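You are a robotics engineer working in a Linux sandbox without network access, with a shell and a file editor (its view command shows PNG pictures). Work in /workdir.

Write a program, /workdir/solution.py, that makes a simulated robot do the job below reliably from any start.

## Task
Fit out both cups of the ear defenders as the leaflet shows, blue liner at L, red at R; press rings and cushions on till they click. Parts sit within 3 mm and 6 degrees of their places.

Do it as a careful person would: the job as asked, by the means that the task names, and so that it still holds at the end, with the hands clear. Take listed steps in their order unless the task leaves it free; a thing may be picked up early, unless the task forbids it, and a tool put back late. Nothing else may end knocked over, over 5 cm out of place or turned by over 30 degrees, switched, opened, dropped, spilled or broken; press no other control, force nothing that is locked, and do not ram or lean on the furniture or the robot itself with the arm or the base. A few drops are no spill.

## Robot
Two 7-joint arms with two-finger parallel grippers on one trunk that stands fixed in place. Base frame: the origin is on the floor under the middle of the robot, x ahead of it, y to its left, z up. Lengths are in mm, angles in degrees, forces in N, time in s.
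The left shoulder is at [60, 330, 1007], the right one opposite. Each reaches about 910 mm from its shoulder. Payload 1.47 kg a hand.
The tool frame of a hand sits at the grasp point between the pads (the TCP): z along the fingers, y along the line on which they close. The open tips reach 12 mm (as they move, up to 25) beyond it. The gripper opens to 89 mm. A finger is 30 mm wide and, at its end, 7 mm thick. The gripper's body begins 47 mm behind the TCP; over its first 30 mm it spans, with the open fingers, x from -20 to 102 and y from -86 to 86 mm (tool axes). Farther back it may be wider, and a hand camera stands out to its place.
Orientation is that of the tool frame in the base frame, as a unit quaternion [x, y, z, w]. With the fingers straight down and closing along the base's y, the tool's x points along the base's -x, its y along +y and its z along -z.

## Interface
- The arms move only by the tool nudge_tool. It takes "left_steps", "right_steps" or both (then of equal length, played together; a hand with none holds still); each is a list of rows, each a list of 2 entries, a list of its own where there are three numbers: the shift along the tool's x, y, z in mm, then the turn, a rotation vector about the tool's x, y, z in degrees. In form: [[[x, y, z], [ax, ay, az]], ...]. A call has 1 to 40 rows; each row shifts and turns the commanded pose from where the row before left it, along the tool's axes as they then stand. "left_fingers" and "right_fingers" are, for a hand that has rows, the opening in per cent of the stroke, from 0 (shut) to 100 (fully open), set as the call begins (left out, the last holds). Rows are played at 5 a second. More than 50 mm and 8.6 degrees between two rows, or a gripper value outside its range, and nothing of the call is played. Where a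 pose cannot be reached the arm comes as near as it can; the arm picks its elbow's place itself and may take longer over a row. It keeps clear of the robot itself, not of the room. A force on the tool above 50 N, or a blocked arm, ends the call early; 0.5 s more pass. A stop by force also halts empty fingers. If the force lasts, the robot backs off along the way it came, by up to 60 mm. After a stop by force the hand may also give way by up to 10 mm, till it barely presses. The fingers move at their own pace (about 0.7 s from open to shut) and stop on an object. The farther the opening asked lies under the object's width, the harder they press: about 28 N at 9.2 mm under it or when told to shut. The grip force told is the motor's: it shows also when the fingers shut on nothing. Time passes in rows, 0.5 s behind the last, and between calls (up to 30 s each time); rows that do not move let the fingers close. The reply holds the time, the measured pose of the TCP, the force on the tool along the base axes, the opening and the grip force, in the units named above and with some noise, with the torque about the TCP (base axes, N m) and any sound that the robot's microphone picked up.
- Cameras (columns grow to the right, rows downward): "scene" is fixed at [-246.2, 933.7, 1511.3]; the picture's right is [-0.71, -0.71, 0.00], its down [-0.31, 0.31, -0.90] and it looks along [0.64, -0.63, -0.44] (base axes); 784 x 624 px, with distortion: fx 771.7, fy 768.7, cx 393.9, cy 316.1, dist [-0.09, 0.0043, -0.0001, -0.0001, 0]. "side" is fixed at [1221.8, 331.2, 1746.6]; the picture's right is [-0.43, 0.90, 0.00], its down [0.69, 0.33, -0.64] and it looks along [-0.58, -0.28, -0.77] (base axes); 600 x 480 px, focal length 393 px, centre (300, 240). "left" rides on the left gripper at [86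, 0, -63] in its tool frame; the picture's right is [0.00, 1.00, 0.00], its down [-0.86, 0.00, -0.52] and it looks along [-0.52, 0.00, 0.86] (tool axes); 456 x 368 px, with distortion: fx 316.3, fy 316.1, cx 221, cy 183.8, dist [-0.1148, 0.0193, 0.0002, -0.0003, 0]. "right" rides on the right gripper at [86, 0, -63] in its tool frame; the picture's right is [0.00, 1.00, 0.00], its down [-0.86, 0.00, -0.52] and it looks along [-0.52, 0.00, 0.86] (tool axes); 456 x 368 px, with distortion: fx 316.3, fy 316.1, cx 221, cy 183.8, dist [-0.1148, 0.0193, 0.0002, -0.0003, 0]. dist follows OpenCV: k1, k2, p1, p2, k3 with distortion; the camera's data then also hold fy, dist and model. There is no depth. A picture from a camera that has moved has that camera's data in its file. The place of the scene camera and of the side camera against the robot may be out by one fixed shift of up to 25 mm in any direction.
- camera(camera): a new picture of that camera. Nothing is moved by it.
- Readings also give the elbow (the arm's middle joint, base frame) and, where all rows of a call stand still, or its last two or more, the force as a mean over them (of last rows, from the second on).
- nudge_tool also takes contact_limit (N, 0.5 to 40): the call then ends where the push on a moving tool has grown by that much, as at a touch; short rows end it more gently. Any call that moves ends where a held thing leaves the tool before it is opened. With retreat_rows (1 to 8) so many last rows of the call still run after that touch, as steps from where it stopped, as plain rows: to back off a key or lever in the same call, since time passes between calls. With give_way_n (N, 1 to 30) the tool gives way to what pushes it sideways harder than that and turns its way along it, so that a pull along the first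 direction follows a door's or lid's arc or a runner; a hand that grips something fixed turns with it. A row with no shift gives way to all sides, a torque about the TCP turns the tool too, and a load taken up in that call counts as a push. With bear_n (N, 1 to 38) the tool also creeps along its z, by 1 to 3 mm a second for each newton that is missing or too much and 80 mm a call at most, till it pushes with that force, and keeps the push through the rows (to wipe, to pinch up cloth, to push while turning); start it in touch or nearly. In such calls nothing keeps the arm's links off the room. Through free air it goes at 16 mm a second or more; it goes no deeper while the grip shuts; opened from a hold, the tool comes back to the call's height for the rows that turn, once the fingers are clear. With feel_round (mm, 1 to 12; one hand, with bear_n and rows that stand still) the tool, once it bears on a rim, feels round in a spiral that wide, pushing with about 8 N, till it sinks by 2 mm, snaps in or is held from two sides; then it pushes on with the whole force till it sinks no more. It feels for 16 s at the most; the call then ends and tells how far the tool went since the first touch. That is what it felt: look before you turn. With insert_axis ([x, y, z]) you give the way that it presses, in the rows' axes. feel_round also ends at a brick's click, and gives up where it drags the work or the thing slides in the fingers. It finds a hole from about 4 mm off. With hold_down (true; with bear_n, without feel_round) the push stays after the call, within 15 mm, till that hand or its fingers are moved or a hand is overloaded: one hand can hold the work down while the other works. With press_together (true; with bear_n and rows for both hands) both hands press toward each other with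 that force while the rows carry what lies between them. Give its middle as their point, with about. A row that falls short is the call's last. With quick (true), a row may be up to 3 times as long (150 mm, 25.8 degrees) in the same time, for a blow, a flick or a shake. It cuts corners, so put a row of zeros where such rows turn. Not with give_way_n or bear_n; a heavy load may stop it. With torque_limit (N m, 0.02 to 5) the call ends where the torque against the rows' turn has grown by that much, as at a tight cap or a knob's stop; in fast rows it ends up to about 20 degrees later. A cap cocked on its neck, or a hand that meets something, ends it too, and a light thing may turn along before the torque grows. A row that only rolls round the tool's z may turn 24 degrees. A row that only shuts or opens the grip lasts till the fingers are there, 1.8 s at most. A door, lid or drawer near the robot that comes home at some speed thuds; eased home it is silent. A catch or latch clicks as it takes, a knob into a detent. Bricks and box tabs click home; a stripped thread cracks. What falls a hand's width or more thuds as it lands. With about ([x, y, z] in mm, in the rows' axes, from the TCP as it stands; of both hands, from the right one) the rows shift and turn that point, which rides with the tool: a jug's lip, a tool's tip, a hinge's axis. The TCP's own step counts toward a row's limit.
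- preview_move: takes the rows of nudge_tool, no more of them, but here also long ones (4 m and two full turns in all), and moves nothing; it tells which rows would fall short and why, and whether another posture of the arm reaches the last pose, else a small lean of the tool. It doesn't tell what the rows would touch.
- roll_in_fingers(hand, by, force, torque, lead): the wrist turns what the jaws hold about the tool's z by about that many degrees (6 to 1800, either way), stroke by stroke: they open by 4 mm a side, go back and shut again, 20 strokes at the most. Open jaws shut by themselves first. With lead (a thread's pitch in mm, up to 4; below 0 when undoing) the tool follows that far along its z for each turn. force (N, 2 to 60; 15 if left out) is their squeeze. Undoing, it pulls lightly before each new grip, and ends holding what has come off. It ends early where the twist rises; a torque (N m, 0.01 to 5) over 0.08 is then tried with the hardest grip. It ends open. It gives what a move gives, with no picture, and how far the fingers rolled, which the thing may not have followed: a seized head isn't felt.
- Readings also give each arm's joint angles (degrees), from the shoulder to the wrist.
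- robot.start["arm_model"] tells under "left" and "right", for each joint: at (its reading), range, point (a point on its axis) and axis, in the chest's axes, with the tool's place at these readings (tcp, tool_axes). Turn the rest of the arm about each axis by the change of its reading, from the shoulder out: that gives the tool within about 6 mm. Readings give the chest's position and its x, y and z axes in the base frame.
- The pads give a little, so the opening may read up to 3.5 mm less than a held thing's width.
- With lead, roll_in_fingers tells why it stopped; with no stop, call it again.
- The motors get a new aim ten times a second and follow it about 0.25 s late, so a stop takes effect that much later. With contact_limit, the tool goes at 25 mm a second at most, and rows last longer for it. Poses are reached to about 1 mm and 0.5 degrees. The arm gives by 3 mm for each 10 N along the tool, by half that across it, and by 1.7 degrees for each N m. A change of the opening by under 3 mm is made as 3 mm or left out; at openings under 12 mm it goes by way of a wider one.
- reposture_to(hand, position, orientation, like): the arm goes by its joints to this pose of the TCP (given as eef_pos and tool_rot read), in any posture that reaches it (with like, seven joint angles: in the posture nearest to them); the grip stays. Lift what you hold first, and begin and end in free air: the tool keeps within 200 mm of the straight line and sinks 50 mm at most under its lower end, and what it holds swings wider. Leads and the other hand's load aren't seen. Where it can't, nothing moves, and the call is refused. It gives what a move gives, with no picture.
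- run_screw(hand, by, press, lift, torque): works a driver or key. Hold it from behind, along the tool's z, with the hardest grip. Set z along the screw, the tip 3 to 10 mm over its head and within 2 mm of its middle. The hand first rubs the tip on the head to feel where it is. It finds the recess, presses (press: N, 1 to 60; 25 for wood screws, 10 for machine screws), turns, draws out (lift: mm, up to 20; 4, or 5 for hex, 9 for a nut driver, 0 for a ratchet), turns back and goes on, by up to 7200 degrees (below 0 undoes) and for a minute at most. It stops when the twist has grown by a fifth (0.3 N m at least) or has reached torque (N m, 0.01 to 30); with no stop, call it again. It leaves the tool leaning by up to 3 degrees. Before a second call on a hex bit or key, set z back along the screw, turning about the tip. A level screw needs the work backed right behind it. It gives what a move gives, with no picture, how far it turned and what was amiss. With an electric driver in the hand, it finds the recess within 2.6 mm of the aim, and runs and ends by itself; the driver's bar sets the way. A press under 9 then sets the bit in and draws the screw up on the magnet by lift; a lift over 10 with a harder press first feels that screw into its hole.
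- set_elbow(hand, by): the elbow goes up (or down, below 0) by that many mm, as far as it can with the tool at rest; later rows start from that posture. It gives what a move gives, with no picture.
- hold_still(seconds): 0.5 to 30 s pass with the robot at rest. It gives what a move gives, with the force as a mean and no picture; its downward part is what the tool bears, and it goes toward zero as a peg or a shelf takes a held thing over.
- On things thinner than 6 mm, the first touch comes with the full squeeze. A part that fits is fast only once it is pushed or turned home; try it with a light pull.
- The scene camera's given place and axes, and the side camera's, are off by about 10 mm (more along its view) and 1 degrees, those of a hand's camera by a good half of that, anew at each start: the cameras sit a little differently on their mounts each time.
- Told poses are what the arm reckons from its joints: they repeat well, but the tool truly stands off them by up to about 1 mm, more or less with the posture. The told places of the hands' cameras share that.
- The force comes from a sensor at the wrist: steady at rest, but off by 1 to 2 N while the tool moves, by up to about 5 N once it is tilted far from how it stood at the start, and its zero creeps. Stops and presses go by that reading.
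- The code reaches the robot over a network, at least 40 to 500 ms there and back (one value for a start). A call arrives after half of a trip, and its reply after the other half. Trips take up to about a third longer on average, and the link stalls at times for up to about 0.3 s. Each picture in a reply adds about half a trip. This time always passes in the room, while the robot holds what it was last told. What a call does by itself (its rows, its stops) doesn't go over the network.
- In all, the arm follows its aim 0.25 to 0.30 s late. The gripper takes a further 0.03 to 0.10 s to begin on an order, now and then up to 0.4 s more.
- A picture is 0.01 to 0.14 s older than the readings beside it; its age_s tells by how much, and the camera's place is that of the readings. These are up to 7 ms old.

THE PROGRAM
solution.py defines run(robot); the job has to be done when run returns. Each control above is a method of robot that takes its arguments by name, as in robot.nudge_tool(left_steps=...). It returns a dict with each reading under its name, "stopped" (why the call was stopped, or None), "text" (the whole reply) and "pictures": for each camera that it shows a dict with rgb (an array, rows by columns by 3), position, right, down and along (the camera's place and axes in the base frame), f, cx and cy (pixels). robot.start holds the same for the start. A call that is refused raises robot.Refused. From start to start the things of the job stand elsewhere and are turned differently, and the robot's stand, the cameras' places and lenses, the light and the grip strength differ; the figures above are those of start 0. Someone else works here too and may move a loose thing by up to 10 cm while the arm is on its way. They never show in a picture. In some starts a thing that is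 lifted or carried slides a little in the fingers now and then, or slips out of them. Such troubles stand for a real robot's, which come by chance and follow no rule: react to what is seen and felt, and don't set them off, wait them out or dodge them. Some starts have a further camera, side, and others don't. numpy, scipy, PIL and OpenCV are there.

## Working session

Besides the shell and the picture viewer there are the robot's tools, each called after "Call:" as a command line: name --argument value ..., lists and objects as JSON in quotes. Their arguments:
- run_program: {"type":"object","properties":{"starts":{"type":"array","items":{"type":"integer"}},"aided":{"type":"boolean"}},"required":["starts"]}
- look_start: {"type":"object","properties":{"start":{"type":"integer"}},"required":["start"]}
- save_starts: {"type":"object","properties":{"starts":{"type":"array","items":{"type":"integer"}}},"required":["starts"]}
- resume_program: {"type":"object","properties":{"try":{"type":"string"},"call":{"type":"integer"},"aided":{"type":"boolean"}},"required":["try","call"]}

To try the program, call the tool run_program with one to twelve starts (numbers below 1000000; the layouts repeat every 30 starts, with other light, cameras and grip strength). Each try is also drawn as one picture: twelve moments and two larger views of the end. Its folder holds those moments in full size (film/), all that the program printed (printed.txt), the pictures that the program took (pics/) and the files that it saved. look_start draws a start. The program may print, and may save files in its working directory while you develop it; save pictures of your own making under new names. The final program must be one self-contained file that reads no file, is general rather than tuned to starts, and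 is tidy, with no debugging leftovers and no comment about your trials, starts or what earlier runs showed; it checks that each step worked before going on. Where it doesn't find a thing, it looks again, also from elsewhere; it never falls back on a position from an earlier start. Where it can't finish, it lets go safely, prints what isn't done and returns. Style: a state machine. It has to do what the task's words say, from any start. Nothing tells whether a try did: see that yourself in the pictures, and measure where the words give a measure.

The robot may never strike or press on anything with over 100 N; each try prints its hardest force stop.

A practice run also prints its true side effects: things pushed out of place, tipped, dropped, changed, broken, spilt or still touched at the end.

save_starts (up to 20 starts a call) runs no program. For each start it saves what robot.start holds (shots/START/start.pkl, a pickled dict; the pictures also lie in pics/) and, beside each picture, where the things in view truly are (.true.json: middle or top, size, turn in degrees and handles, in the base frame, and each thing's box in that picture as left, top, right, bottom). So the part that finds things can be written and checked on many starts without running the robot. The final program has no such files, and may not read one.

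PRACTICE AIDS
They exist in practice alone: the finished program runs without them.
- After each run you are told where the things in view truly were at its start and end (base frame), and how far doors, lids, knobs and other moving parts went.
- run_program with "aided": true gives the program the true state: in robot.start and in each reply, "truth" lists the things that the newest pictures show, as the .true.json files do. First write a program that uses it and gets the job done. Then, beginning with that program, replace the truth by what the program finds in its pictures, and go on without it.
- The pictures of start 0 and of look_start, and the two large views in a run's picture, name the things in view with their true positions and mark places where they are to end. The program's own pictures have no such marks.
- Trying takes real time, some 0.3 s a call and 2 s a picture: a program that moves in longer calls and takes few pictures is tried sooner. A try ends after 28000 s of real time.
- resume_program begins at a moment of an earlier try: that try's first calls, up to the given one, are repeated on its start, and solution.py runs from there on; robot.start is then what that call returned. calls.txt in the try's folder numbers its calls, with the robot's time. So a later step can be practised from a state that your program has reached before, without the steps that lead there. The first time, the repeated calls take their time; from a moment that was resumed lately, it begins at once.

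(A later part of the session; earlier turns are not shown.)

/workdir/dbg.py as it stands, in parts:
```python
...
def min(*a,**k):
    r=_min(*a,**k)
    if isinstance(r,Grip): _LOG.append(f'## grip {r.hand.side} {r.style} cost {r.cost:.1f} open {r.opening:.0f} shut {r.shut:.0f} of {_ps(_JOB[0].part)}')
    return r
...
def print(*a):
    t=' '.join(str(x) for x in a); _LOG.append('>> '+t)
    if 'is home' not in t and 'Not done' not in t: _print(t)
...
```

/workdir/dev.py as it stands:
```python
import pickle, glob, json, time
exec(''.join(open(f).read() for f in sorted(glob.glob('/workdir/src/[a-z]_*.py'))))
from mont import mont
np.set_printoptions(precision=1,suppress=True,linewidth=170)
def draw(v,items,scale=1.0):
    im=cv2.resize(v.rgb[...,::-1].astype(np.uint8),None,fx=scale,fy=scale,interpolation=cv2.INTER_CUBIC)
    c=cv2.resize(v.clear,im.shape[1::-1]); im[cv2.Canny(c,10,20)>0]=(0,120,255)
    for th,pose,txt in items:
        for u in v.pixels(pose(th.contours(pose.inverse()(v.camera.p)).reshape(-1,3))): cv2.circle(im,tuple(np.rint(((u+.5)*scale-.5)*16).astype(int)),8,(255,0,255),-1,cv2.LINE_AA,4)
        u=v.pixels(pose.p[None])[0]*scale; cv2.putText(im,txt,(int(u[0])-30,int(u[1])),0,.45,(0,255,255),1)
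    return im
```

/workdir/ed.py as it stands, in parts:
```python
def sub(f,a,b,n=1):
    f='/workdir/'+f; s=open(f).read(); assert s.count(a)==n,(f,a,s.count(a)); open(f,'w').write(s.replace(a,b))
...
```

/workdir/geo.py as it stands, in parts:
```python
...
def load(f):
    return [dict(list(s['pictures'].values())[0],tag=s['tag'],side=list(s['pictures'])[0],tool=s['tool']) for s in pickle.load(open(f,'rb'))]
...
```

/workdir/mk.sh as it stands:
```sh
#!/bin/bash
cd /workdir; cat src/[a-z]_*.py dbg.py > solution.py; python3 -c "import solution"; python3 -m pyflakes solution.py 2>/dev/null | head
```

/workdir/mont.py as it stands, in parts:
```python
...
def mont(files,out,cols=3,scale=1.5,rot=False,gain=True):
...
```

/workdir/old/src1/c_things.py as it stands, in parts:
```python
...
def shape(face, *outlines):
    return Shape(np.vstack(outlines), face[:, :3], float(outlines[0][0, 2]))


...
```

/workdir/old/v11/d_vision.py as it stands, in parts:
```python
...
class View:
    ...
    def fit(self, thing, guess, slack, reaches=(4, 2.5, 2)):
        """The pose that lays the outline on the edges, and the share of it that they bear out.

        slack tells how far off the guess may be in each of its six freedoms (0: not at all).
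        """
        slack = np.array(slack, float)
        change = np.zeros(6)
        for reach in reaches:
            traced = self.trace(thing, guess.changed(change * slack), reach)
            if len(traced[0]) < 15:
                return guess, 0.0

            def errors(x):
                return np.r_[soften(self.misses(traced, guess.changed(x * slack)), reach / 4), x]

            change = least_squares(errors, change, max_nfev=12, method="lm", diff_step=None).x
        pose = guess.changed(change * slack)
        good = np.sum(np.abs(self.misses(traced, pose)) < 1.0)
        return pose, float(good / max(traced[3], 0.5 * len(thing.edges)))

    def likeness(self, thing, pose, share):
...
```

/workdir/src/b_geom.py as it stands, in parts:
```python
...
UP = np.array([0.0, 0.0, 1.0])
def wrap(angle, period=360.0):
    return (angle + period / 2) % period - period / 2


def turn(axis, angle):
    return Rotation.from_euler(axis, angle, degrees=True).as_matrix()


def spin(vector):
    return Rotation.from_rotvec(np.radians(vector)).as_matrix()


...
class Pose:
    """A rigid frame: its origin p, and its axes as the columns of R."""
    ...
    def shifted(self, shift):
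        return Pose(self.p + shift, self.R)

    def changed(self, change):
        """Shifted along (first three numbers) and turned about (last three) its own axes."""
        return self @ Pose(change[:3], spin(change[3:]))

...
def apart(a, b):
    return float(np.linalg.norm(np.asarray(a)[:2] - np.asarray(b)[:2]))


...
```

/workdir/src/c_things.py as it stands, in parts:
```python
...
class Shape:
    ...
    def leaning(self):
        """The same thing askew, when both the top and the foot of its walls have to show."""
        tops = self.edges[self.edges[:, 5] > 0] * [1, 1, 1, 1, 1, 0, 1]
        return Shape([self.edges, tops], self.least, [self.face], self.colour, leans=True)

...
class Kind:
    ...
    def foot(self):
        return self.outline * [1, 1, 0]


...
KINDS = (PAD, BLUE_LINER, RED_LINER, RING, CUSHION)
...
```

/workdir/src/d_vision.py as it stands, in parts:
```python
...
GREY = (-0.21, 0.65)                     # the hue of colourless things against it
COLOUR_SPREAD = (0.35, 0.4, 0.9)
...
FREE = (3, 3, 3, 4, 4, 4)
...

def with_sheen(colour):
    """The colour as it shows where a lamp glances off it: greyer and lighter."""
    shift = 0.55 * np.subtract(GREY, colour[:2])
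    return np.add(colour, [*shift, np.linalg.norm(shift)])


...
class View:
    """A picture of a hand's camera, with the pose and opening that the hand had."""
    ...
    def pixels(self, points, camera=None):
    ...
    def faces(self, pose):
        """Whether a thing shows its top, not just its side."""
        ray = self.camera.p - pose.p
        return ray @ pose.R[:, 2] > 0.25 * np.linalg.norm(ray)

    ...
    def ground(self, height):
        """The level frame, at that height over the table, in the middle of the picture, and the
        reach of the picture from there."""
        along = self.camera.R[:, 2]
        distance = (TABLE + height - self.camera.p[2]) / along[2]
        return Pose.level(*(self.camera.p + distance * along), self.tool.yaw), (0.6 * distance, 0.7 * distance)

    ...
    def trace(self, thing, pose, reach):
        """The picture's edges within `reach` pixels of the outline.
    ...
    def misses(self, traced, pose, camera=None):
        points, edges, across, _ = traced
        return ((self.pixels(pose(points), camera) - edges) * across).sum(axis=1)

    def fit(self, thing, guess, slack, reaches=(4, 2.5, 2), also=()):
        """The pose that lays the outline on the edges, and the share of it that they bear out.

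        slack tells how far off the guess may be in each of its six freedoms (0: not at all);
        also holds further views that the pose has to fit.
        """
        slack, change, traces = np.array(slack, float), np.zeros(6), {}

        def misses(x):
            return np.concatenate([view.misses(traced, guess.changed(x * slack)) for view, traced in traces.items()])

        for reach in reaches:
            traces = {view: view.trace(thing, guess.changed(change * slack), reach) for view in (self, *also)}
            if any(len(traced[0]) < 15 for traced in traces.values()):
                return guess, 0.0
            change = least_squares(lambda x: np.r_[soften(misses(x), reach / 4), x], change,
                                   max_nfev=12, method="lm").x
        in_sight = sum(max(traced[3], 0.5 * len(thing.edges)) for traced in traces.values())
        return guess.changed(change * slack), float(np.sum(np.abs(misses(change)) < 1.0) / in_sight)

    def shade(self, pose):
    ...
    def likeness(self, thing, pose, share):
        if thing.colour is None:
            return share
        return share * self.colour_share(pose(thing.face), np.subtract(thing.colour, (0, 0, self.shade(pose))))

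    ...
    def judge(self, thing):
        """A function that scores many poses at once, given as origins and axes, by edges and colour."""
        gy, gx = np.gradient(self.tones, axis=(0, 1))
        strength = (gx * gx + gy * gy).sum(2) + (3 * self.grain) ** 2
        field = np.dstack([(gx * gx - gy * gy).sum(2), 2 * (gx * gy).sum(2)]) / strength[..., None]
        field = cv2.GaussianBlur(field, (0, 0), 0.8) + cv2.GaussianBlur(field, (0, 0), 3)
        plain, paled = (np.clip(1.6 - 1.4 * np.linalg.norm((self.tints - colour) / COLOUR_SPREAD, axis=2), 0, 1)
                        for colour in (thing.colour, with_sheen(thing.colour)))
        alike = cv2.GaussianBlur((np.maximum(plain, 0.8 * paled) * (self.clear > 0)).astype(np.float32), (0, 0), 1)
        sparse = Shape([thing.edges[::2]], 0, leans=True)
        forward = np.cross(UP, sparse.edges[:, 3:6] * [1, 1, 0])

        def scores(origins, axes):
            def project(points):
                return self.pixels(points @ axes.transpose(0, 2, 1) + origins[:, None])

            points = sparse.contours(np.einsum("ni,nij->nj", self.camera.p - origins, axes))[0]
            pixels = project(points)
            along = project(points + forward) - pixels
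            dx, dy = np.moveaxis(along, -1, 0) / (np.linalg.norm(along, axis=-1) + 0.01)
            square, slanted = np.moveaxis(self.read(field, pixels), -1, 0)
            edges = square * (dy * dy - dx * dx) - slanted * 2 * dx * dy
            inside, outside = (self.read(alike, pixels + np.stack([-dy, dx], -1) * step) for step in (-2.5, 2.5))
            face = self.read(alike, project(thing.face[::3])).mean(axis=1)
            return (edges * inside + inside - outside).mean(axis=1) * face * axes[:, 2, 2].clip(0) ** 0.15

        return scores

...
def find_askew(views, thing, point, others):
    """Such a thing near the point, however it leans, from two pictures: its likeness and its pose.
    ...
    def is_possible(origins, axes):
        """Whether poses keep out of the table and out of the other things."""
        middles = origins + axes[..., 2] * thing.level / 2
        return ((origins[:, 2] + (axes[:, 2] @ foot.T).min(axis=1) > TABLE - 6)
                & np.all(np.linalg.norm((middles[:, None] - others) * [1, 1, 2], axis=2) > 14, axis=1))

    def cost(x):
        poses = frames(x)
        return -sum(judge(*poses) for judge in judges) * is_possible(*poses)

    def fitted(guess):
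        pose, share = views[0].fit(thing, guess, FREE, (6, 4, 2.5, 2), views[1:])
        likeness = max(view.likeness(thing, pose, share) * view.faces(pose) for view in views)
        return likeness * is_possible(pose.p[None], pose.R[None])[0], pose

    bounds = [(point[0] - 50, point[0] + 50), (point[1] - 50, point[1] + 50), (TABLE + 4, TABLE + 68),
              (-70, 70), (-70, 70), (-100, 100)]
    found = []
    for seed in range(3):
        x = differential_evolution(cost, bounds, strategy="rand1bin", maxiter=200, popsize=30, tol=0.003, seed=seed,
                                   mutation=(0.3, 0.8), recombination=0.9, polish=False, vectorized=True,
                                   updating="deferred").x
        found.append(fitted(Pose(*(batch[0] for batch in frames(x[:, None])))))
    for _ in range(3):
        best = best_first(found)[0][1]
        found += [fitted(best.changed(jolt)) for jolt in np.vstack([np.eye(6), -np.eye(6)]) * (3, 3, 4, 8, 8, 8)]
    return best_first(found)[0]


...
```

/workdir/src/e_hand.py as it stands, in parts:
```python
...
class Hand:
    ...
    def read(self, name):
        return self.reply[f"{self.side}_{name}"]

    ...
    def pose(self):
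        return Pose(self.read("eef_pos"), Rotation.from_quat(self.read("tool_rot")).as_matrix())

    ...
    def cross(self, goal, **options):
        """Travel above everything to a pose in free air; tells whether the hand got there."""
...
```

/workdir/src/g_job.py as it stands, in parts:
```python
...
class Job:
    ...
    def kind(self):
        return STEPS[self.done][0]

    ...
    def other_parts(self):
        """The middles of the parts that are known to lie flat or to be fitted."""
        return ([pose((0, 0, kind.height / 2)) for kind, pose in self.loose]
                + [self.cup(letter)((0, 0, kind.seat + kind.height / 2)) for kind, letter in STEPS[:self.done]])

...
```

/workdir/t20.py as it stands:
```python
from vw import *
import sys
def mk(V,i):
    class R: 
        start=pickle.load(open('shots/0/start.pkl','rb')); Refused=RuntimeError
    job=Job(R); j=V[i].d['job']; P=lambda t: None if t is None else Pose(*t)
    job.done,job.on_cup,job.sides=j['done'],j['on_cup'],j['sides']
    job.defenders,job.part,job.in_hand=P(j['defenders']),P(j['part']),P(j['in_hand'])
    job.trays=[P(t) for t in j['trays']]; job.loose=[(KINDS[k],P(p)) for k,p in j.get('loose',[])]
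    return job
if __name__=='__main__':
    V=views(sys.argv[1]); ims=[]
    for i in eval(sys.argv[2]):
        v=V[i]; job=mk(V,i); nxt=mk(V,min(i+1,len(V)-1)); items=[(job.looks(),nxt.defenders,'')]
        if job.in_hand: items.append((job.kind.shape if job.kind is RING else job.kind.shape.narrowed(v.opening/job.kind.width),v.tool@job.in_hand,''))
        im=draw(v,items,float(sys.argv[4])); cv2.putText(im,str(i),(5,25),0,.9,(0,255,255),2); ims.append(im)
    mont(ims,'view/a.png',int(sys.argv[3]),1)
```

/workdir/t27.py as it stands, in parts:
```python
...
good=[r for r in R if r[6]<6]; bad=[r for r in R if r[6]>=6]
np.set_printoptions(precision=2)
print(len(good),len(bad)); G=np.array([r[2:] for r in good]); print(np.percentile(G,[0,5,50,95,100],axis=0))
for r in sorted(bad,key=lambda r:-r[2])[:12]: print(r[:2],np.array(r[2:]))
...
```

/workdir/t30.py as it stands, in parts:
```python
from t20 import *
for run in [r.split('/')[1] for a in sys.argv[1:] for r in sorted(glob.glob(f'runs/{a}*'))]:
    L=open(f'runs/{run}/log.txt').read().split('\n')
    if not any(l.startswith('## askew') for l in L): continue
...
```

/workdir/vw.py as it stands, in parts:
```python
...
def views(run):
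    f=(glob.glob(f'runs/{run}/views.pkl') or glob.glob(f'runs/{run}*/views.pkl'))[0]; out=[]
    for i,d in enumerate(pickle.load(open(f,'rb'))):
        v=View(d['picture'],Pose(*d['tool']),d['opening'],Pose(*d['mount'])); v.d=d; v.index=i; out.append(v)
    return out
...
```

View /workdir/view/a.png

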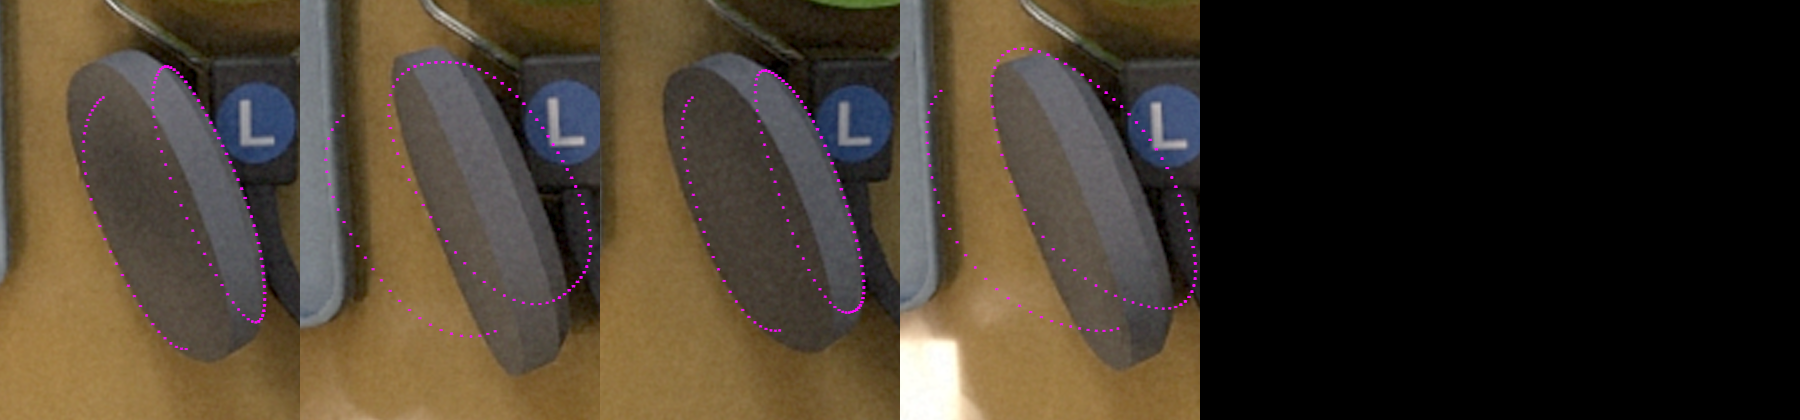

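```bash
cd /workdir && cat > t31.py <<'E'
from t20 import *
V=views('024_start101'); job=mk(V,24); vs=V[24:26]
th=job.kind.shape.leaning()
best=[]
for yaw in (28,):
  for sgn in (1,-1):
    R=turn('z',yaw)@turn('x',sgn*63)
    g=Pose(np.array([548,143,774.])-R[:,2]*8,R)
    p,share=vs[0].fit(th,g,FREE,(6,4,2.5,2),vs[1:])
    print(sgn,p((0,0,8)),p.yaw,p.tilt,'share',share,[v.likeness(th,p,share) for v in vs],[v.faces(p) for v in vs])
    print(' judge',[v.judge(th)(p.p[None],p.R[None]) for v in vs], [v.judge(th)(g.p[None],g.R[None]) for v in vs])
    for v in vs:
        px=v.pixels(p(th.face)); print('  tint',np.median(v.read(v.tints,px),axis=0).round(2).tolist())
    best.append((share,p))
p=max(best,key=lambda b:b[0])[1]
l,q=find_askew(vs,job.kind.shape,p.p,job.other_parts()); print(l,q.p,q.tilt,[float(v.judge(th)(q.p[None],q.R[None])[0]) for v in vs])
ims=[]
for v in vs:
    im=draw(v,[(th,p,'')],2.5); u=(v.pixels(p.p[None])[0]*2.5).astype(int); im=cv2.copyMakeBorder(im,250,250,250,250,0)
    ims.append(im[u[1]+250-210:u[1]+250+210,u[0]+250-150:u[0]+250+150])
mont(ims,'view/a.png',2,1)
E
sed -i 's/^np.set_printoptions.*//' t31.py; python3 - <<'E'
import subprocess
s=open('/workdir/t31.py').read().replace("V=views(","np.set_printoptions(precision=2)\nV=views(")
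open('/workdir/t31.py','w').write(s)
E
python3 t31.py
```

```text
1 [546.65 143.09 773.24] 28.03874721425303 61.3292952714343 share 0.3680555555555556 [0.32204861111111116, 0.2504822530864198] [np.True_, np.True_]
 judge [array([0.76]), array([0.21])] [array([0.59]), array([0.16])]
  tint [-0.25999999046325684, 0.699999988079071, -0.27000001072883606]
  tint [-0.23999999463558197, 0.6800000071525574, -0.12999999523162842]
-1 [547.54 142.41 772.62] 21.63587601403774 63.41543355046058 share 0.8472222222222222 [0.8472222222222222, 0.8354552469135803] [np.True_, np.True_]
 judge [array([0.31]), array([0.44])] [array([0.13]), array([0.14])]
  tint [-0.14000000059604645, 0.49000000953674316, -0.4699999988079071]
  tint [-0.1599999964237213, 0.5099999904632568, -0.1599999964237213]
0.3611111111111111 [547.94 146.56 785.4 ] 78.71691117307182 [1.0420883593283918, 0.21658015396708255]
```

```bash
cd /workdir && cat ed.py; grep -c "## askew" runs/0{09,10,11,12,13,14,15,16,17,18,19,20,21,22,23,24}_*/log.txt 2>/dev/null | grep -v ":0"; head -30 vw.py
```

```text
def sub(f,a,b,n=1):
    f='/workdir/'+f; s=open(f).read(); assert s.count(a)==n,(f,a,s.count(a)); open(f,'w').write(s.replace(a,b))
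def between(f,a,b,new):
    f='/workdir/'+f; s=open(f).read(); assert s.count(a)==1,(f,a,s.count(a)); i=s.index(a); j=s.index(b,i+len(a)); open(f,'w').write(s[:i]+new+s[j:])
runs/011_start39/log.txt:1
runs/016_start101/log.txt:4
runs/016_start103/log.txt:36
runs/016_start38/log.txt:6
runs/017_start104/log.txt:7
runs/017_start105/log.txt:10
runs/019_start45/log.txt:1
runs/019_start48/log.txt:1
runs/019_start49/log.txt:5
runs/020_start50/log.txt:1
runs/020_start51/log.txt:1
runs/020_start52/log.txt:1
runs/022_start50/log.txt:3
runs/022_start58/log.txt:2
runs/022_start59/log.txt:1
runs/022_start60/log.txt:2
runs/022_start61/log.txt:23
runs/022_start62/log.txt:1
runs/024_start101/log.txt:14
runs/024_start103/log.txt:10
runs/024_start104/log.txt:5
runs/024_start105/log.txt:2
from dev import *
import sys
def views(run):
    f=(glob.glob(f'runs/{run}/views.pkl') or glob.glob(f'runs/{run}*/views.pkl'))[0]; out=[]
    for i,d in enumerate(pickle.load(open(f,'rb'))):
        v=View(d['picture'],Pose(*d['tool']),d['opening'],Pose(*d['mount'])); v.d=d; v.index=i; out.append(v)
    return out
if __name__=='__main__':
    V=views(sys.argv[1]); ids=[i for i in eval(sys.argv[2]) if i<len(V)]; ims=[]
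    for i in ids:
        im=V[i].rgb[...,::-1].astype(np.uint8).copy(); cv2.putText(im,str(i),(5,25),0,.9,(0,255,255),2); ims.append(im)
    mont(ims,'view/a.png',int(sys.argv[3]) if len(sys.argv)>3 else 5,float(sys.argv[4]) if len(sys.argv)>4 else .7)
def calviews(s,run='006'):
    V=views(f'{run}_start{s}')
    for v in V: v.set_mount(Pose(*pickle.load(open(f'runs/{run}_start{s}/mount_{v.d["side"]}.pkl','rb'))))
    return V
def top(v,F,z,half=(130,120),step=.35,grid=20):
    pix,xs,ys=v.plan(F@Pose((0,0,z)),half,step); im=v.read(v.rgb,pix,cv2.INTER_CUBIC)[::-1,::-1,::-1].clip(0,255).astype(np.uint8).copy()
    to=lambda x,y:(int(round((ys[-1]-y)/step)),int(round((xs[-1]-x)/step)))
    if grid:
      for x in range(-200,201,grid):
        for y in range(-200,201,grid): cv2.circle(im,to(x,y),1,(255,255,0) if x and y else (0,0,255),-1)
    return im,to
```

```bash
cd /workdir && cat > t32.py <<'E'
from t20 import *
cases=[]
for run in [r.split('/')[1] for a in sys.argv[1:] for r in sorted(glob.glob(f'runs/{a}*'))]:
    L=open(f'runs/{run}/log.txt').read().split('\n')
    if not any(l.startswith('## askew') for l in L): continue
    V=views(run); seen=[]
    for n,l in enumerate(L):
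        if not l.startswith('## askew'): continue
        i=int(L[n-1].split()[1])-1; job=mk(V,i); vs=V[i:i+2]
        pt=(vs[0].ground(25)[0].p+vs[1].ground(25)[0].p)/2
        if any(d==job.done and apart(pt,q)<12 for d,q in seen): continue
        seen.append((job.done,pt))
        cases.append(dict(run=run,i=i,ds=[v.d for v in vs],kind=KINDS.index(job.kind),pt=pt,others=job.other_parts(),was=' '.join(l[9:].split())))
pickle.dump(cases,open('askew_cases.pkl','wb')); print(len(cases))
E
cat > t33.py <<'E'
from t20 import *
import os
C=pickle.load(open('askew_cases.pkl','rb')); half=int(sys.argv[1]); out={}
ids=eval(sys.argv[3]) if len(sys.argv)>3 else range(len(C))
for n in list(ids)[half::2]:
    c=C[n]; vs=[View(d['picture'],Pose(*d['tool']),d['opening'],Pose(*d['mount'])) for d in c['ds']]; kind=KINDS[c['kind']]
    t=time.time(); k,p=find_askew(vs,kind.shape,c['pt'],c['others']); out[n]=(k,p.p,p.R)
    print(n,c['run'][:3],c['run'][9:],c['i'],kind.name[:3],f'{k:.2f}',p((0,0,kind.shape.level/2)).round().astype(int),round(wrap(p.yaw,180)),round(p.tilt),f'{time.time()-t:.0f}s |',c['was'].split('TRUE')[1][:60] if 'TRUE' in c['was'] else '',flush=True)
pickle.dump(out,open(f'askew_{sys.argv[2]}_{half}.pkl','wb'))
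E
python3 t32.py 016 017 019 020 022 024
export OMP_NUM_THREADS=1 OPENBLAS_NUM_THREADS=1
(python3 t33.py 0 a > a0.txt &) ; python3 t33.py 1 a > a1.txt; sleep 15; cat a0.txt a1.txt | sort -n
```

```text
Traceback (most recent call last):
  File "/workdir/t32.py", line 9, in <module>
    i=int(L[n-1].split()[1])-1; job=mk(V,i); vs=V[i:i+2]
      ~~~^^^^^^^^^^^^^^^^^^^
ValueError: invalid literal for int() with base 10: 'askew'
Traceback (most recent call last):
  File "/workdir/t33.py", line 3, in <module>
    C=pickle.load(open('askew_cases.pkl','rb')); half=int(sys.argv[1]); out={}
                  ~~~~^^^^^^^^^^^^^^^^^^^^^^^^
FileNotFoundError: [Errno 2] No such file or directory: 'askew_cases.pkl'
Traceback (most recent call last):
  File "/workdir/t33.py", line 3, in <module>
    C=pickle.load(open('askew_cases.pkl','rb')); half=int(sys.argv[1]); out={}
                  ~~~~^^^^^^^^^^^^^^^^^^^^^^^^
FileNotFoundError: [Errno 2] No such file or directory: 'askew_cases.pkl'
```

```bash
cd /workdir && python3 - <<'E'
from ed import *
sub('t32.py',"        i=int(L[n-1].split()[1])-1;","        if not L[n-1].startswith('  picture'): continue\n        i=int(L[n-1].split()[1])-1;")
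E
python3 t32.py 016 017 019 020 022 024
export OMP_NUM_THREADS=1 OPENBLAS_NUM_THREADS=1
python3 t33.py 0 a > a0.txt & python3 t33.py 1 a > a1.txt; wait; cat a0.txt a1.txt | sort -n
```

```text
98
0 016 101 22 dam 0.77 [662 107 781] -6 51 6s |  pad[662.0, 108.0, 780.0] y18 t52
1 016 103 20 dam 0.53 [704 233 785] -1 76 7s | 
2 016 103 22 dam 0.44 [ 695 -123  784] 4 68 7s |  ring[692.0, -169.0, 762.0] y7 t0
3 016 103 27 dam 0.55 [ 619 -136  777] 0 67 8s |  hion[586.0, -176.0, 763.0] y2 t0
4 016 103 29 dam 0.39 [ 717 -280  791] -6 45 6s |  ring[698.0, -265.0, 762.0] y2 t0
5 016 103 34 dam 0.62 [ 633 -313  782] 3 65 7s |  hion[592.0, -272.0, 763.0] y6 t0
6 016 103 39 dam 0.00 [ 764 -150  776] -39 64 7s | 
7 016 103 42 dam 0.56 [ 613 -314  781] -1 63 7s |  hion[592.0, -272.0, 763.0] y6 t0
8 016 103 47 dam 0.30 [ 603 -284  806] 0 12 6s |  hion[592.0, -272.0, 763.0] y6 t0
9 016 103 49 dam 0.57 [ 813 -445  786] -66 64 8s | 
10 016 103 55 dam 0.47 [ 583 -137  786] -4 66 7s |  hion[586.0, -176.0, 763.0] y2 t0
11 016 103 60 dam 0.48 [ 577 -130  783] 5 73 7s |  hion[586.0, -176.0, 763.0] y2 t0
12 016 103 67 dam 0.37 [ 714 -283  788] -25 37 5s |  ring[698.0, -265.0, 762.0] y2 t0
13 016 103 84 dam 0.37 [565  11 792] -15 56 7s | 
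14 016 103 89 dam 0.49 [ 614 -141  794] 4 62 8s |  hion[586.0, -176.0, 763.0] y2 t0
15 016 103 96 dam 0.44 [651  53 771] -7 27 6s |  pad[652.0, 57.0, 773.0] y0 t58
16 016 38 22 dam 0.92 [697 222 767] -3 9 5s |  pad[695.0, 222.0, 767.0] y-3 t9
17 016 38 61 red 0.97 [674 -13 773] 5 2 5s |  pad[675.0, -14.0, 762.0] y5 t0 iner[674.0, -13.0, 775.0] y4
18 016 38 70 cla 0.97 [ 674 -159  764] -3 8 4s |  ring[673.0, -160.0, 765.0] y-4 t8
19 016 38 84 cla 0.88 [606 -15 787] 5 8 4s |  ring[605.0, -15.0, 789.0] y5 t9
20 016 38 120 cus 0.60 [600  69 768] 1 12 5s |  hion[598.0, 69.0, 768.0] y4 t165
21 017 104 20 dam 0.78 [703  41 784] -9 46 6s |  pad[703.0, 40.0, 784.0] y-9 t46
22 017 104 33 dam 0.94 [624  51 785] -8 0 5s |  pad[624.0, 51.0, 785.0] y-9 t2
23 017 104 44 blu 0.93 [629  84 773] -7 20 5s |  iner[629.0, 84.0, 774.0] y-9 t19
24 017 104 57 red 0.82 [612 -51 774] -15 48 6s |  iner[613.0, -51.0, 774.0] y-3 t48
25 017 104 60 red 0.89 [617 -45 768] -10 32 5s |  iner[618.0, -45.0, 768.0] y-8 t32
26 017 105 22 dam 0.88 [610  70 784] 0 2 5s |  pad[610.0, 70.0, 785.0] y0 t2
27 017 105 34 dam 0.72 [703 -64 777] 2 25 6s |  pad[704.0, -63.0, 777.0] y2 t29
28 017 105 48 blu 0.91 [611  68 780] 0 2 5s |  iner[611.0, 68.0, 782.0] y0 t1
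29 017 105 64 red 0.84 [701 -64 785] 4 14 5s |  pad[711.0, -64.0, 762.0] y1 t0 iner[702.0, -63.0, 786.0] y4
30 017 105 67 red 0.88 [701 -64 785] 4 14 5s |  pad[711.0, -64.0, 762.0] y1 t0 iner[702.0, -63.0, 786.0] y4
31 017 105 81 cla 0.85 [650  67 788] -2 9 5s |  ring[650.0, 68.0, 790.0] y-2 t10
32 017 105 95 cla 0.97 [ 627 -148  773] 1 17 4s |  hion[638.0, -190.0, 763.0] y2 t0 ring[628.0, -147.0, 775.0]
33 017 105 110 cus 0.75 [636  68 791] 0 16 5s |  hion[636.0, 69.0, 794.0] y-1 t15
34 017 105 125 cus 0.78 [681 -65 795] -1 19 5s |  hion[681.0, -65.0, 799.0] y-1 t18
35 019 45 64 cus 0.92 [ 710 -124  798] 4 1 4s | 
36 019 48 24 dam 0.00 [735 214 762] 6 1 8s | 
37 019 49 29 blu 0.92 [606  60 772] 1 51 6s | 
38 019 49 34 blu 0.75 [607  59 774] 1 50 6s | 
39 020 50 31 blu 0.00 [592 170 784] -4 64 8s | 
40 020 51 37 red 0.47 [610 320 812] 87 38 8s | 
41 020 52 50 cla 0.34 [ 710 -187  790] -27 65 7s | 
42 022 50 54 cus 0.83 [ 586 -260  759] 3 1 4s | 
43 022 50 61 cus 0.00 [686  43 805] -13 23 7s | 
44 022 50 64 cus 0.00 [679  49 790] -3 9 6s | 
45 022 58 17 dam 0.92 [713 273 762] 4 2 6s | 
46 022 58 49 cla 0.00 [682 102 786] 1 1 5s | 
47 022 59 46 cla 0.00 [638   3 786] 4 0 5s | 
48 022 60 43 red 0.84 [649 -94 788] -15 12 5s | 
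49 022 60 72 cus 0.00 [ 837 -307  796] 23 69 7s | 
50 022 61 48 cla 0.00 [685 116 786] 12 1 5s | 
51 022 61 51 cla 0.00 [676 117 786] 11 0 5s | 
52 022 61 58 cla 0.45 [ 605 -152  780] -3 80 7s | 
53 022 61 60 cla 0.34 [ 718 -158  778] -1 74 7s | 
54 022 61 62 cla 0.00 [599 238 796] 70 70 5s | 
55 022 61 65 cla 0.00 [592 285 784] -85 69 6s | 
56 022 61 68 cla 0.00 [587 309 773] -88 69 7s | 
57 022 61 71 cla 0.55 [619 363 779] 4 68 7s | 
58 022 61 76 cla 0.00 [528 461 783] 43 69 6s | 
59 022 61 79 cla 0.25 [483 488 773] -76 36 7s | 
60 022 61 85 cla 0.33 [549 466 822] -81 47 7s | 
61 022 61 87 cla 0.53 [628 363 786] 3 69 7s | 
62 022 61 89 cla 0.55 [704 365 778] 1 72 6s | 
63 022 61 95 cla 0.00 [590 307 784] -81 70 6s | 
64 022 61 98 cla 0.49 [615 352 789] -74 65 6s | 
65 022 61 103 cla 0.00 [527 444 783] 59 70 7s | 
66 022 61 105 cla 0.00 [695 351 816] -7 70 4s | 
67 022 61 108 cla 0.00 [679  41 786] 3 0 5s | 
68 022 62 33 blu 0.92 [710  62 773] -4 5 5s | 
69 024 101 24 dam 0.46 [551 140 785] -33 77 7s |  pad[548.0, 143.0, 774.0] y28 t63
70 024 101 26 dam 0.36 [ 544 -150  803] 4 20 7s |  hion[546.0, -151.0, 763.0] y0 t0
71 024 101 28 dam 0.54 [ 661 -104  779] 2 78 6s | 
72 024 101 30 dam 0.61 [536 263 782] -89 67 8s |  iner[576.0, 248.0, 759.0] y-2 t0
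73 024 101 34 dam 0.00 [709 369 752] 89 5 7s |  pad[679.0, 344.0, 762.0] y5 t0
74 024 101 36 dam 0.58 [694 203 784] 1 71 7s | 
75 024 101 38 dam 0.45 [552 141 790] 53 73 7s |  pad[548.0, 143.0, 774.0] y28 t63
76 024 101 40 dam 0.44 [ 551 -246  778] 11 25 6s |  hion[550.0, -247.0, 763.0] y4 t0
77 024 101 47 dam 0.18 [ 602 -533  799] 20 69 6s | 
78 024 101 49 dam 0.00 [ 617 -523  791] 12 71 7s | 
79 024 101 51 dam 0.00 [ 725 -235  785] -70 70 6s | 
80 024 101 53 dam 0.41 [ 550 -242  771] 6 27 6s |  hion[550.0, -247.0, 763.0] y4 t0
81 024 101 55 dam 0.56 [728 232 778] -88 82 5s | 
82 024 101 57 dam 0.40 [ 672 -258  777] -32 46 6s |  ring[656.0, -242.0, 762.0] y0 t0
83 024 103 35 dam 0.82 [687 -31 762] 3 1 4s |  pad[688.0, -30.0, 762.0] y4 t0
84 024 103 45 blu 0.93 [672 103 785] 4 17 4s |  iner[673.0, 102.0, 786.0] y4 t17 pad[680.0, 102.0, 762.0] y
85 024 103 49 blu 0.85 [672 109 785] 7 16 3s |  iner[673.0, 108.0, 785.0] y7 t16 pad[679.0, 107.0, 762.0] y
86 024 103 62 red 0.90 [674 -26 788] 8 22 4s |  pad[691.0, -24.0, 762.0] y5 t0 iner[674.0, -25.0, 789.0] y8
87 024 103 65 red 0.92 [673 -26 788] 8 22 3s |  pad[691.0, -24.0, 762.0] y5 t0 iner[674.0, -25.0, 789.0] y8
88 024 103 74 red 0.98 [585  31 754] 5 1 3s |  iner[585.0, 30.0, 755.0] y5 t0
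89 024 103 90 cla 1.00 [ 667 -153  764] 6 8 2s |  ring[669.0, -152.0, 766.0] y6 t7
90 024 103 117 cus 0.85 [634 105 795] 5 16 3s |  hion[632.0, 103.0, 797.0] y5 t16
91 024 103 134 cus 0.83 [643 -28 794] 7 17 3s |  hion[643.0, -27.0, 797.0] y7 t16
92 024 104 25 dam 0.81 [717  48 763] -5 0 4s |  pad[717.0, 48.0, 762.0] y-4 t0
93 024 104 35 dam 0.80 [651 -77 791] -4 12 4s |  pad[652.0, -77.0, 792.0] y-5 t13
94 024 104 51 blu 0.95 [625 119 765] -3 2 3s |  iner[624.0, 118.0, 766.0] y-3 t0
95 024 104 63 red 0.99 [615 -31 753] -19 3 4s |  iner[615.0, -31.0, 755.0] y-18 t0
96 024 105 27 dam 0.93 [730 289 770] 7 14 4s |  pad[731.0, 290.0, 769.0] y6 t15
97 024 105 32 dam 0.90 [723 304 771] -1 16 3s |  iner[681.0, 302.0, 759.0] y2 t0 pad[723.0, 305.0, 771.0] y1
```

```bash
cd /workdir && cat > t34.py <<'E'
from t20 import *
C=pickle.load(open('askew_cases.pkl','rb')); O={}
for h in (0,1): O.update(pickle.load(open(f'askew_{sys.argv[1]}_{h}.pkl','rb')))
rows=[]
for n,(k,p,R) in sorted(O.items()):
    if k<0.44: continue
    c=C[n]; vs=[View(d['picture'],Pose(*d['tool']),d['opening'],Pose(*d['mount'])) for d in c['ds']]; kind=KINDS[c['kind']]; th=kind.shape.leaning(); p=Pose(p,R)
    sh=[]
    for v in vs:
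        tr=v.trace(th,p,2); sh.append(np.sum(np.abs(v.misses(tr,p))<1)/max(tr[3],.5*len(th.edges)))
    rows.append((k,f"{n} {kind.name[:3]} {k:.2f} t{p.tilt:.0f} share {sh[0]:.2f} {sh[1]:.2f} col "+' '.join(f'{v.likeness(th,p,1):.2f}' for v in vs)+' face '+' '.join(f'{(v.camera.p-p.p)@p.R[:,2]/np.linalg.norm(v.camera.p-p.p):.2f}' for v in vs)+' judge '+' '.join(f'{v.judge(th)(p.p[None],p.R[None])[0]:.2f}' for v in vs)))
for k,r in sorted(rows):
    if k<float(sys.argv[2]): print(r)
E
python3 t34.py a 0.86
```

```text
76 dam 0.44 t25 share 0.60 0.71 col 0.69 0.57 face 0.94 0.77 judge 0.29 0.76
52 cla 0.45 t80 share 0.32 0.71 col 0.90 0.96 face 0.44 0.10 judge 0.02 0.28
75 dam 0.45 t73 share 0.62 0.47 col 0.86 0.76 face 0.25 0.48 judge 0.95 0.19
69 dam 0.46 t77 share 0.72 0.29 col 0.94 0.74 face 0.26 0.46 judge 1.02 0.09
40 red 0.47 t38 share 0.78 0.17 col 1.00 0.00 face 0.43 0.76 judge 0.99 0.03
10 dam 0.47 t66 share 0.40 0.72 col 0.90 1.00 face 0.42 0.08 judge 0.33 0.78
11 dam 0.48 t73 share 0.42 0.65 col 0.92 0.97 face 0.44 0.08 judge 0.42 0.18
64 cla 0.49 t65 share 0.23 0.78 col 1.00 1.00 face 0.42 0.05 judge 0.03 0.23
14 dam 0.49 t62 share 0.28 0.77 col 0.99 0.99 face 0.44 0.08 judge 0.28 0.69
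61 cla 0.53 t69 share 0.38 0.74 col 1.00 0.97 face 0.45 0.09 judge 0.05 0.52
1 dam 0.53 t76 share 0.70 0.39 col 0.94 1.00 face 0.09 0.44 judge 0.40 0.24
71 dam 0.54 t78 share 0.40 0.72 col 1.00 0.97 face 0.38 0.09 judge 0.38 0.65
57 cla 0.55 t68 share 0.44 0.68 col 1.00 0.93 face 0.40 0.05 judge 0.06 0.09
3 dam 0.55 t67 share 0.26 0.84 col 1.00 1.00 face 0.41 0.08 judge 0.29 0.82
62 cla 0.55 t72 share 0.28 0.90 col 1.00 1.00 face 0.37 0.06 judge 0.06 0.26
7 dam 0.56 t63 share 0.81 0.35 col 1.00 0.99 face 0.08 0.41 judge 0.65 0.57
81 dam 0.56 t82 share 0.43 0.78 col 0.99 1.00 face 0.29 0.08 judge 0.57 0.36
9 dam 0.57 t64 share 0.60 0.64 col 0.94 0.00 face 0.41 0.48 judge 0.15 0.10
74 dam 0.58 t71 share 0.78 0.41 col 1.00 0.97 face 0.08 0.40 judge 0.52 0.52
20 cus 0.60 t12 share 0.66 0.72 col 0.93 0.86 face 0.90 0.94 judge 0.60 0.69
72 dam 0.61 t67 share 0.81 0.43 col 0.92 1.00 face 0.08 0.25 judge 0.13 0.31
5 dam 0.62 t65 share 0.84 0.42 col 1.00 1.00 face 0.08 0.42 judge 0.70 0.55
27 dam 0.72 t25 share 0.79 0.85 col 0.89 0.90 face 0.96 0.96 judge 1.25 1.46
33 cus 0.75 t16 share 0.87 0.78 col 0.94 0.89 face 0.92 0.87 judge 0.83 0.86
38 blu 0.75 t50 share 0.81 0.74 col 1.00 0.00 face 0.74 0.47 judge 1.05 0.86
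0 dam 0.77 t51 share 0.81 0.86 col 0.90 0.92 face 0.83 0.60 judge 0.88 0.82
34 cus 0.78 t19 share 0.78 0.88 col 0.94 0.94 face 0.87 0.87 judge 1.14 1.27
21 dam 0.78 t46 share 0.85 0.83 col 0.93 0.93 face 0.76 0.80 judge 1.68 1.71
93 dam 0.80 t12 share 0.85 0.78 col 1.00 1.00 face 0.90 0.95 judge 1.97 2.04
92 dam 0.81 t0 share 0.86 0.99 col 0.88 0.88 face 0.97 0.99 judge 0.85 1.03
24 red 0.82 t48 share 0.87 0.78 col 1.00 0.00 face 0.80 0.56 judge 0.69 0.88
83 dam 0.82 t1 share 0.87 1.00 col 0.82 0.89 face 0.97 0.99 judge 0.62 1.34
42 cus 0.83 t1 share 0.88 0.93 col 0.90 0.94 face 0.98 0.98 judge 0.97 1.06
91 cus 0.83 t17 share 0.86 0.90 col 0.96 0.93 face 0.86 0.95 judge 1.15 1.28
48 red 0.84 t12 share 0.92 0.89 col 0.93 0.92 face 0.92 0.90 judge 1.79 1.47
29 red 0.84 t14 share 0.82 0.89 col 1.00 1.00 face 0.98 0.98 judge 2.14 1.93
85 blu 0.85 t16 share 0.85 0.87 col 0.99 1.00 face 0.99 0.96 judge 2.28 1.77
31 cla 0.85 t9 share 0.88 0.85 col 1.00 0.96 face 0.93 0.93 judge 2.00 2.28
90 cus 0.85 t16 share 0.81 0.95 col 0.99 0.82 face 0.87 0.95 judge 0.73 0.76
```

```bash
cd /workdir && python3 - <<'E'
from ed import *
sub('src/d_vision.py','''        in_sight = sum(max(traced[3], 0.5 * len(thing.edges)) for traced in traces.values())
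        return guess.changed(change * slack), float(np.sum(np.abs(misses(change)) < 1.0) / in_sight)
''','''        pose = guess.changed(change * slack)
        return pose, min(float(np.sum(np.abs(view.misses(traced, pose)) < 1.0) / max(traced[3], 0.5 * len(thing.edges)))
                         for view, traced in traces.items())
''')
sub('src/d_vision.py','''def with_sheen(colour):
    """The colour as it shows where a lamp glances off it: greyer and lighter."""
    shift = 0.55 * np.subtract(GREY, colour[:2])
    return np.add(colour, [*shift, np.linalg.norm(shift)])
''','''def tilted_colours(colour):
    """How a colour may show on a tilted face: paled where a lamp glances off it, or lit by the table's wood."""
    shift = 0.55 * np.subtract(GREY, colour[:2])
    return np.add(colour, [*shift, np.linalg.norm(shift)]), np.add(colour, (0.12, -0.25, -0.15))
''')
sub('src/d_vision.py','''        plain, paled = (np.clip(1.6 - 1.4 * np.linalg.norm((self.tints - colour) / COLOUR_SPREAD, axis=2), 0, 1)
                        for colour in (thing.colour, with_sheen(thing.colour)))
        alike = cv2.GaussianBlur((np.maximum(plain, 0.8 * paled) * (self.clear > 0)).astype(np.float32), (0, 0), 1)
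''','''        alike = np.max([weight * np.clip(1.6 - 1.4 * np.linalg.norm((self.tints - colour) / COLOUR_SPREAD, axis=2), 0, 1)
                        for weight, colour in zip((1, 0.8, 0.8), (thing.colour, *tilted_colours(thing.colour)))], axis=0)
        alike = cv2.GaussianBlur((alike * (self.clear > 0)).astype(np.float32), (0, 0), 1)
''')
sub('src/d_vision.py','''        return -sum(judge(*poses) for judge in judges) * is_possible(*poses)
''','''        scores = np.array([judge(*poses) for judge in judges])
        return -(scores.mean(axis=0) + scores.min(axis=0)) * is_possible(*poses)
''')
E
cat dev.py | head -20; ./mk.sh
export OMP_NUM_THREADS=1 OPENBLAS_NUM_THREADS=1
python3 t33.py 0 b > b0.txt & python3 t33.py 1 b > b1.txt; wait
cat > t35.py <<'E'
import sys
A,B=({int(l.split()[0]):l.strip() for h in (0,1) for l in open(f'{x}{h}.txt')} for x in sys.argv[1:3])
for n in sorted(B):
    a,b=A[n].split(),B[n].split()
    if (float(a[5])>.65)!=(float(b[5])>.65) or .45<float(b[5])<.72: print(' '.join(B[n].split())[:130],'<<',a[5])
E
python3 t35.py a b
```

```text
import pickle, glob, json, time
exec(''.join(open(f).read() for f in sorted(glob.glob('/workdir/src/[a-z]_*.py'))))
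from mont import mont
np.set_printoptions(precision=1,suppress=True,linewidth=170)
def draw(v,items,scale=1.0):
    im=cv2.resize(v.rgb[...,::-1].astype(np.uint8),None,fx=scale,fy=scale,interpolation=cv2.INTER_CUBIC)
    c=cv2.resize(v.clear,im.shape[1::-1]); im[cv2.Canny(c,10,20)>0]=(0,120,255)
    for th,pose,txt in items:
        for u in v.pixels(pose(th.contours(pose.inverse()(v.camera.p)).reshape(-1,3))): cv2.circle(im,tuple(np.rint(((u+.5)*scale-.5)*16).astype(int)),8,(255,0,255),-1,cv2.LINE_AA,4)
        u=v.pixels(pose.p[None])[0]*scale; cv2.putText(im,txt,(int(u[0])-30,int(u[1])),0,.45,(0,255,255),1)
    return im
9 016 103 49 dam 0.61 [ 815 -445 801] 56 66 7s | << 0.57
15 016 103 96 dam 0.46 [652 58 770] -6 40 6s | pad[652.0, 57.0, 773.0] y0 t58 << 0.44
20 016 38 120 cus 0.60 [600 69 768] 1 12 4s | hion[598.0, 69.0, 768.0] y4 t165 << 0.60
27 017 105 34 dam 0.70 [703 -64 777] 2 26 5s | pad[704.0, -63.0, 777.0] y2 t29 << 0.72
37 019 49 29 blu 0.54 [607 57 770] 4 40 6s | << 0.92
69 024 101 24 dam 0.84 [548 142 773] 22 63 5s | pad[548.0, 143.0, 774.0] y28 t63 << 0.46
```

```bash
cd /workdir && cat > t36.py <<'E'
from t20 import *
C=pickle.load(open('askew_cases.pkl','rb')); O={}
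for h in (0,1): O.update(pickle.load(open(f'askew_{sys.argv[1]}_{h}.pkl','rb')))
ims=[]
for n in eval(sys.argv[2]):
    k,p,R=O[n]; c=C[n]; vs=[View(d['picture'],Pose(*d['tool']),d['opening'],Pose(*d['mount'])) for d in c['ds']]; kind=KINDS[c['kind']]; sh=kind.shape.leaning(); p=Pose(p,R)
    for v in vs:
        im=draw(v,[(sh,p,'')],2.5); u=(v.pixels(p.p[None])[0]*2.5).astype(int); im=cv2.copyMakeBorder(im,250,250,250,250,0)
        ims.append(im[u[1]+250-210:u[1]+250+210,u[0]+250-150:u[0]+250+150])
mont(ims,'view/a.png',6,1)
E
python3 t36.py b "[15,37,75]"; grep -h "^75 " b?.txt
```

```text
75 024 101 38 dam 0.40 [549 139 771] 21 52 6s |  pad[548.0, 143.0, 774.0] y28 t63
```

View /workdir/view/a.png

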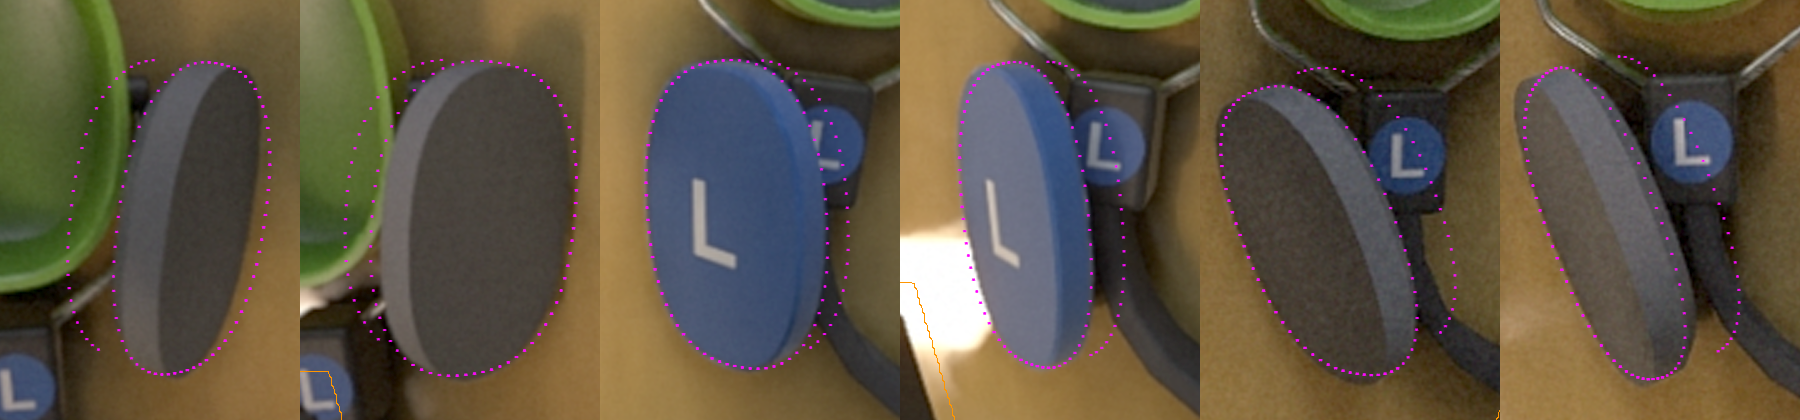

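```bash
cd /workdir && cat > t37.py <<'E'
from t20 import *
C=pickle.load(open('askew_cases.pkl','rb'))
_fit=View.fit
def f(s,th,g,*a):
    p,sh=_fit(s,th,g,*a); cnt[0]+=1
    if cnt[0]<=int(sys.argv[2]): print('  ',g((0,0,th.level/2)),round(g.yaw),round(g.tilt),'->',p((0,0,th.level/2)),round(p.yaw),round(p.tilt),round(sh,2),[round(float(v.judge(th)(g.p[None],g.R[None])[0]),2) for v in vs])
    return p,sh
View.fit=f
for n in eval(sys.argv[1]):
    cnt=[0]; c=C[n]; vs=[View(d['picture'],Pose(*d['tool']),d['opening'],Pose(*d['mount'])) for d in c['ds']]; kind=KINDS[c['kind']]
    print(n,c['was']); k,p=find_askew(vs,kind.shape,c['pt'],c['others']); print(' =>',round(k,2),round(p.tilt))
E
python3 t37.py "[15,37,75]" 3
```

```text
15 at [649. 47. 765.] 0.56 [652.1 63.4 763.8] y-7.4 t40.7 TRUE pad[652.0, 57.0, 773.0] y0 t58
   [652.   59.4 769.5] -7 45 -> [651.8  59.2 767.5] -7 44 0.42 [0.96, 1.01]
   [652.1  59.4 769.6] -7 45 -> [651.7  59.2 767.5] -7 44 0.43 [0.97, 0.99]
   [652.1  59.4 769.6] -7 45 -> [651.8  59.2 767.4] -7 44 0.43 [0.97, 1.0]
 => 0.46 40
37 0.52 [616.6 51. 762.6] y52 t75
   [607.   56.9 768.5] 6 41 -> [606.9  56.7 770. ] 4 40 0.51 [1.1, 0.66]
   [607.   56.9 768.4] 5 41 -> [607.   56.7 770. ] 4 40 0.49 [1.12, 0.65]
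   [606.9  56.8 768.6] 5 41 -> [606.9  56.7 770.1] 4 40 0.51 [1.11, 0.65]
 => 0.54 40
75 0.44 [551.7 141.3 789.5] y52 t73 TRUE pad[548.0, 143.0, 774.0] y28 t63
   [549.4 138.5 770.6] 21 50 -> [548.8 138.6 771.2] 21 52 0.44 [0.85, 0.86]
   [549.5 138.6 770.6] 21 50 -> [548.8 138.6 771.2] 21 52 0.44 [0.85, 0.86]
   [549.1 138.5 770.6] 21 51 -> [548.8 138.6 771.4] 21 52 0.38 [0.86, 0.86]
 => 0.4 52
```

```bash
cd /workdir && python3 - <<'E'
from ed import *
sub('src/d_vision.py','''        found += [fitted(best.changed(jolt)) for jolt in np.vstack([np.eye(6), -np.eye(6)]) * (3, 3, 4, 8, 8, 8)]
''','''        found += [fitted(best.changed(jolt)) for jolt in np.vstack([np.eye(6), -np.eye(6)]) * (3, 3, 4, 8, 8, 8)]
        found += [fitted(steeper(best, angle)) for angle in (7, 12, 18)]
''')
sub('src/d_vision.py','''    bounds = [(point[0] - 50''','''    def steeper(pose, angle):
        """The pose tipped further about its lowest point: a side wall is easily taken for part of the top."""
        pivot, axis = pose(foot[pose(foot)[:, 2].argmin()]), np.cross(UP, pose.R[:, 2])
        return Pose(pivot, spin(angle * axis / np.linalg.norm(axis))) @ pose.shifted(-pivot)

    bounds = [(point[0] - 50''')
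sub('src/d_vision.py','''    for seed in range(3):
        x = diff''','''    for seed in range(2):
        x = diff''')
E
export OMP_NUM_THREADS=1 OPENBLAS_NUM_THREADS=1
python3 t33.py 0 c > c0.txt & python3 t33.py 1 c > c1.txt; wait; python3 t35.py a c
```

```text
9 016 103 49 dam 0.61 [ 815 -445 801] 56 66 5s | << 0.57
15 016 103 96 dam 0.78 [652 56 772] -5 58 4s | pad[652.0, 57.0, 773.0] y0 t58 << 0.44
20 016 38 120 cus 0.60 [600 69 768] 1 12 3s | hion[598.0, 69.0, 768.0] y4 t165 << 0.60
27 017 105 34 dam 0.70 [703 -64 777] 2 26 4s | pad[704.0, -63.0, 777.0] y2 t29 << 0.72
41 020 52 50 cla 0.47 [ 746 -219 797] 90 74 4s | << 0.34
69 024 101 24 dam 0.85 [548 142 773] 22 63 4s | pad[548.0, 143.0, 774.0] y28 t63 << 0.46
75 024 101 38 dam 0.82 [547 142 774] 22 64 4s | pad[548.0, 143.0, 774.0] y28 t63 << 0.45
81 024 101 55 dam 0.49 [727 233 776] 89 84 5s | << 0.56
```

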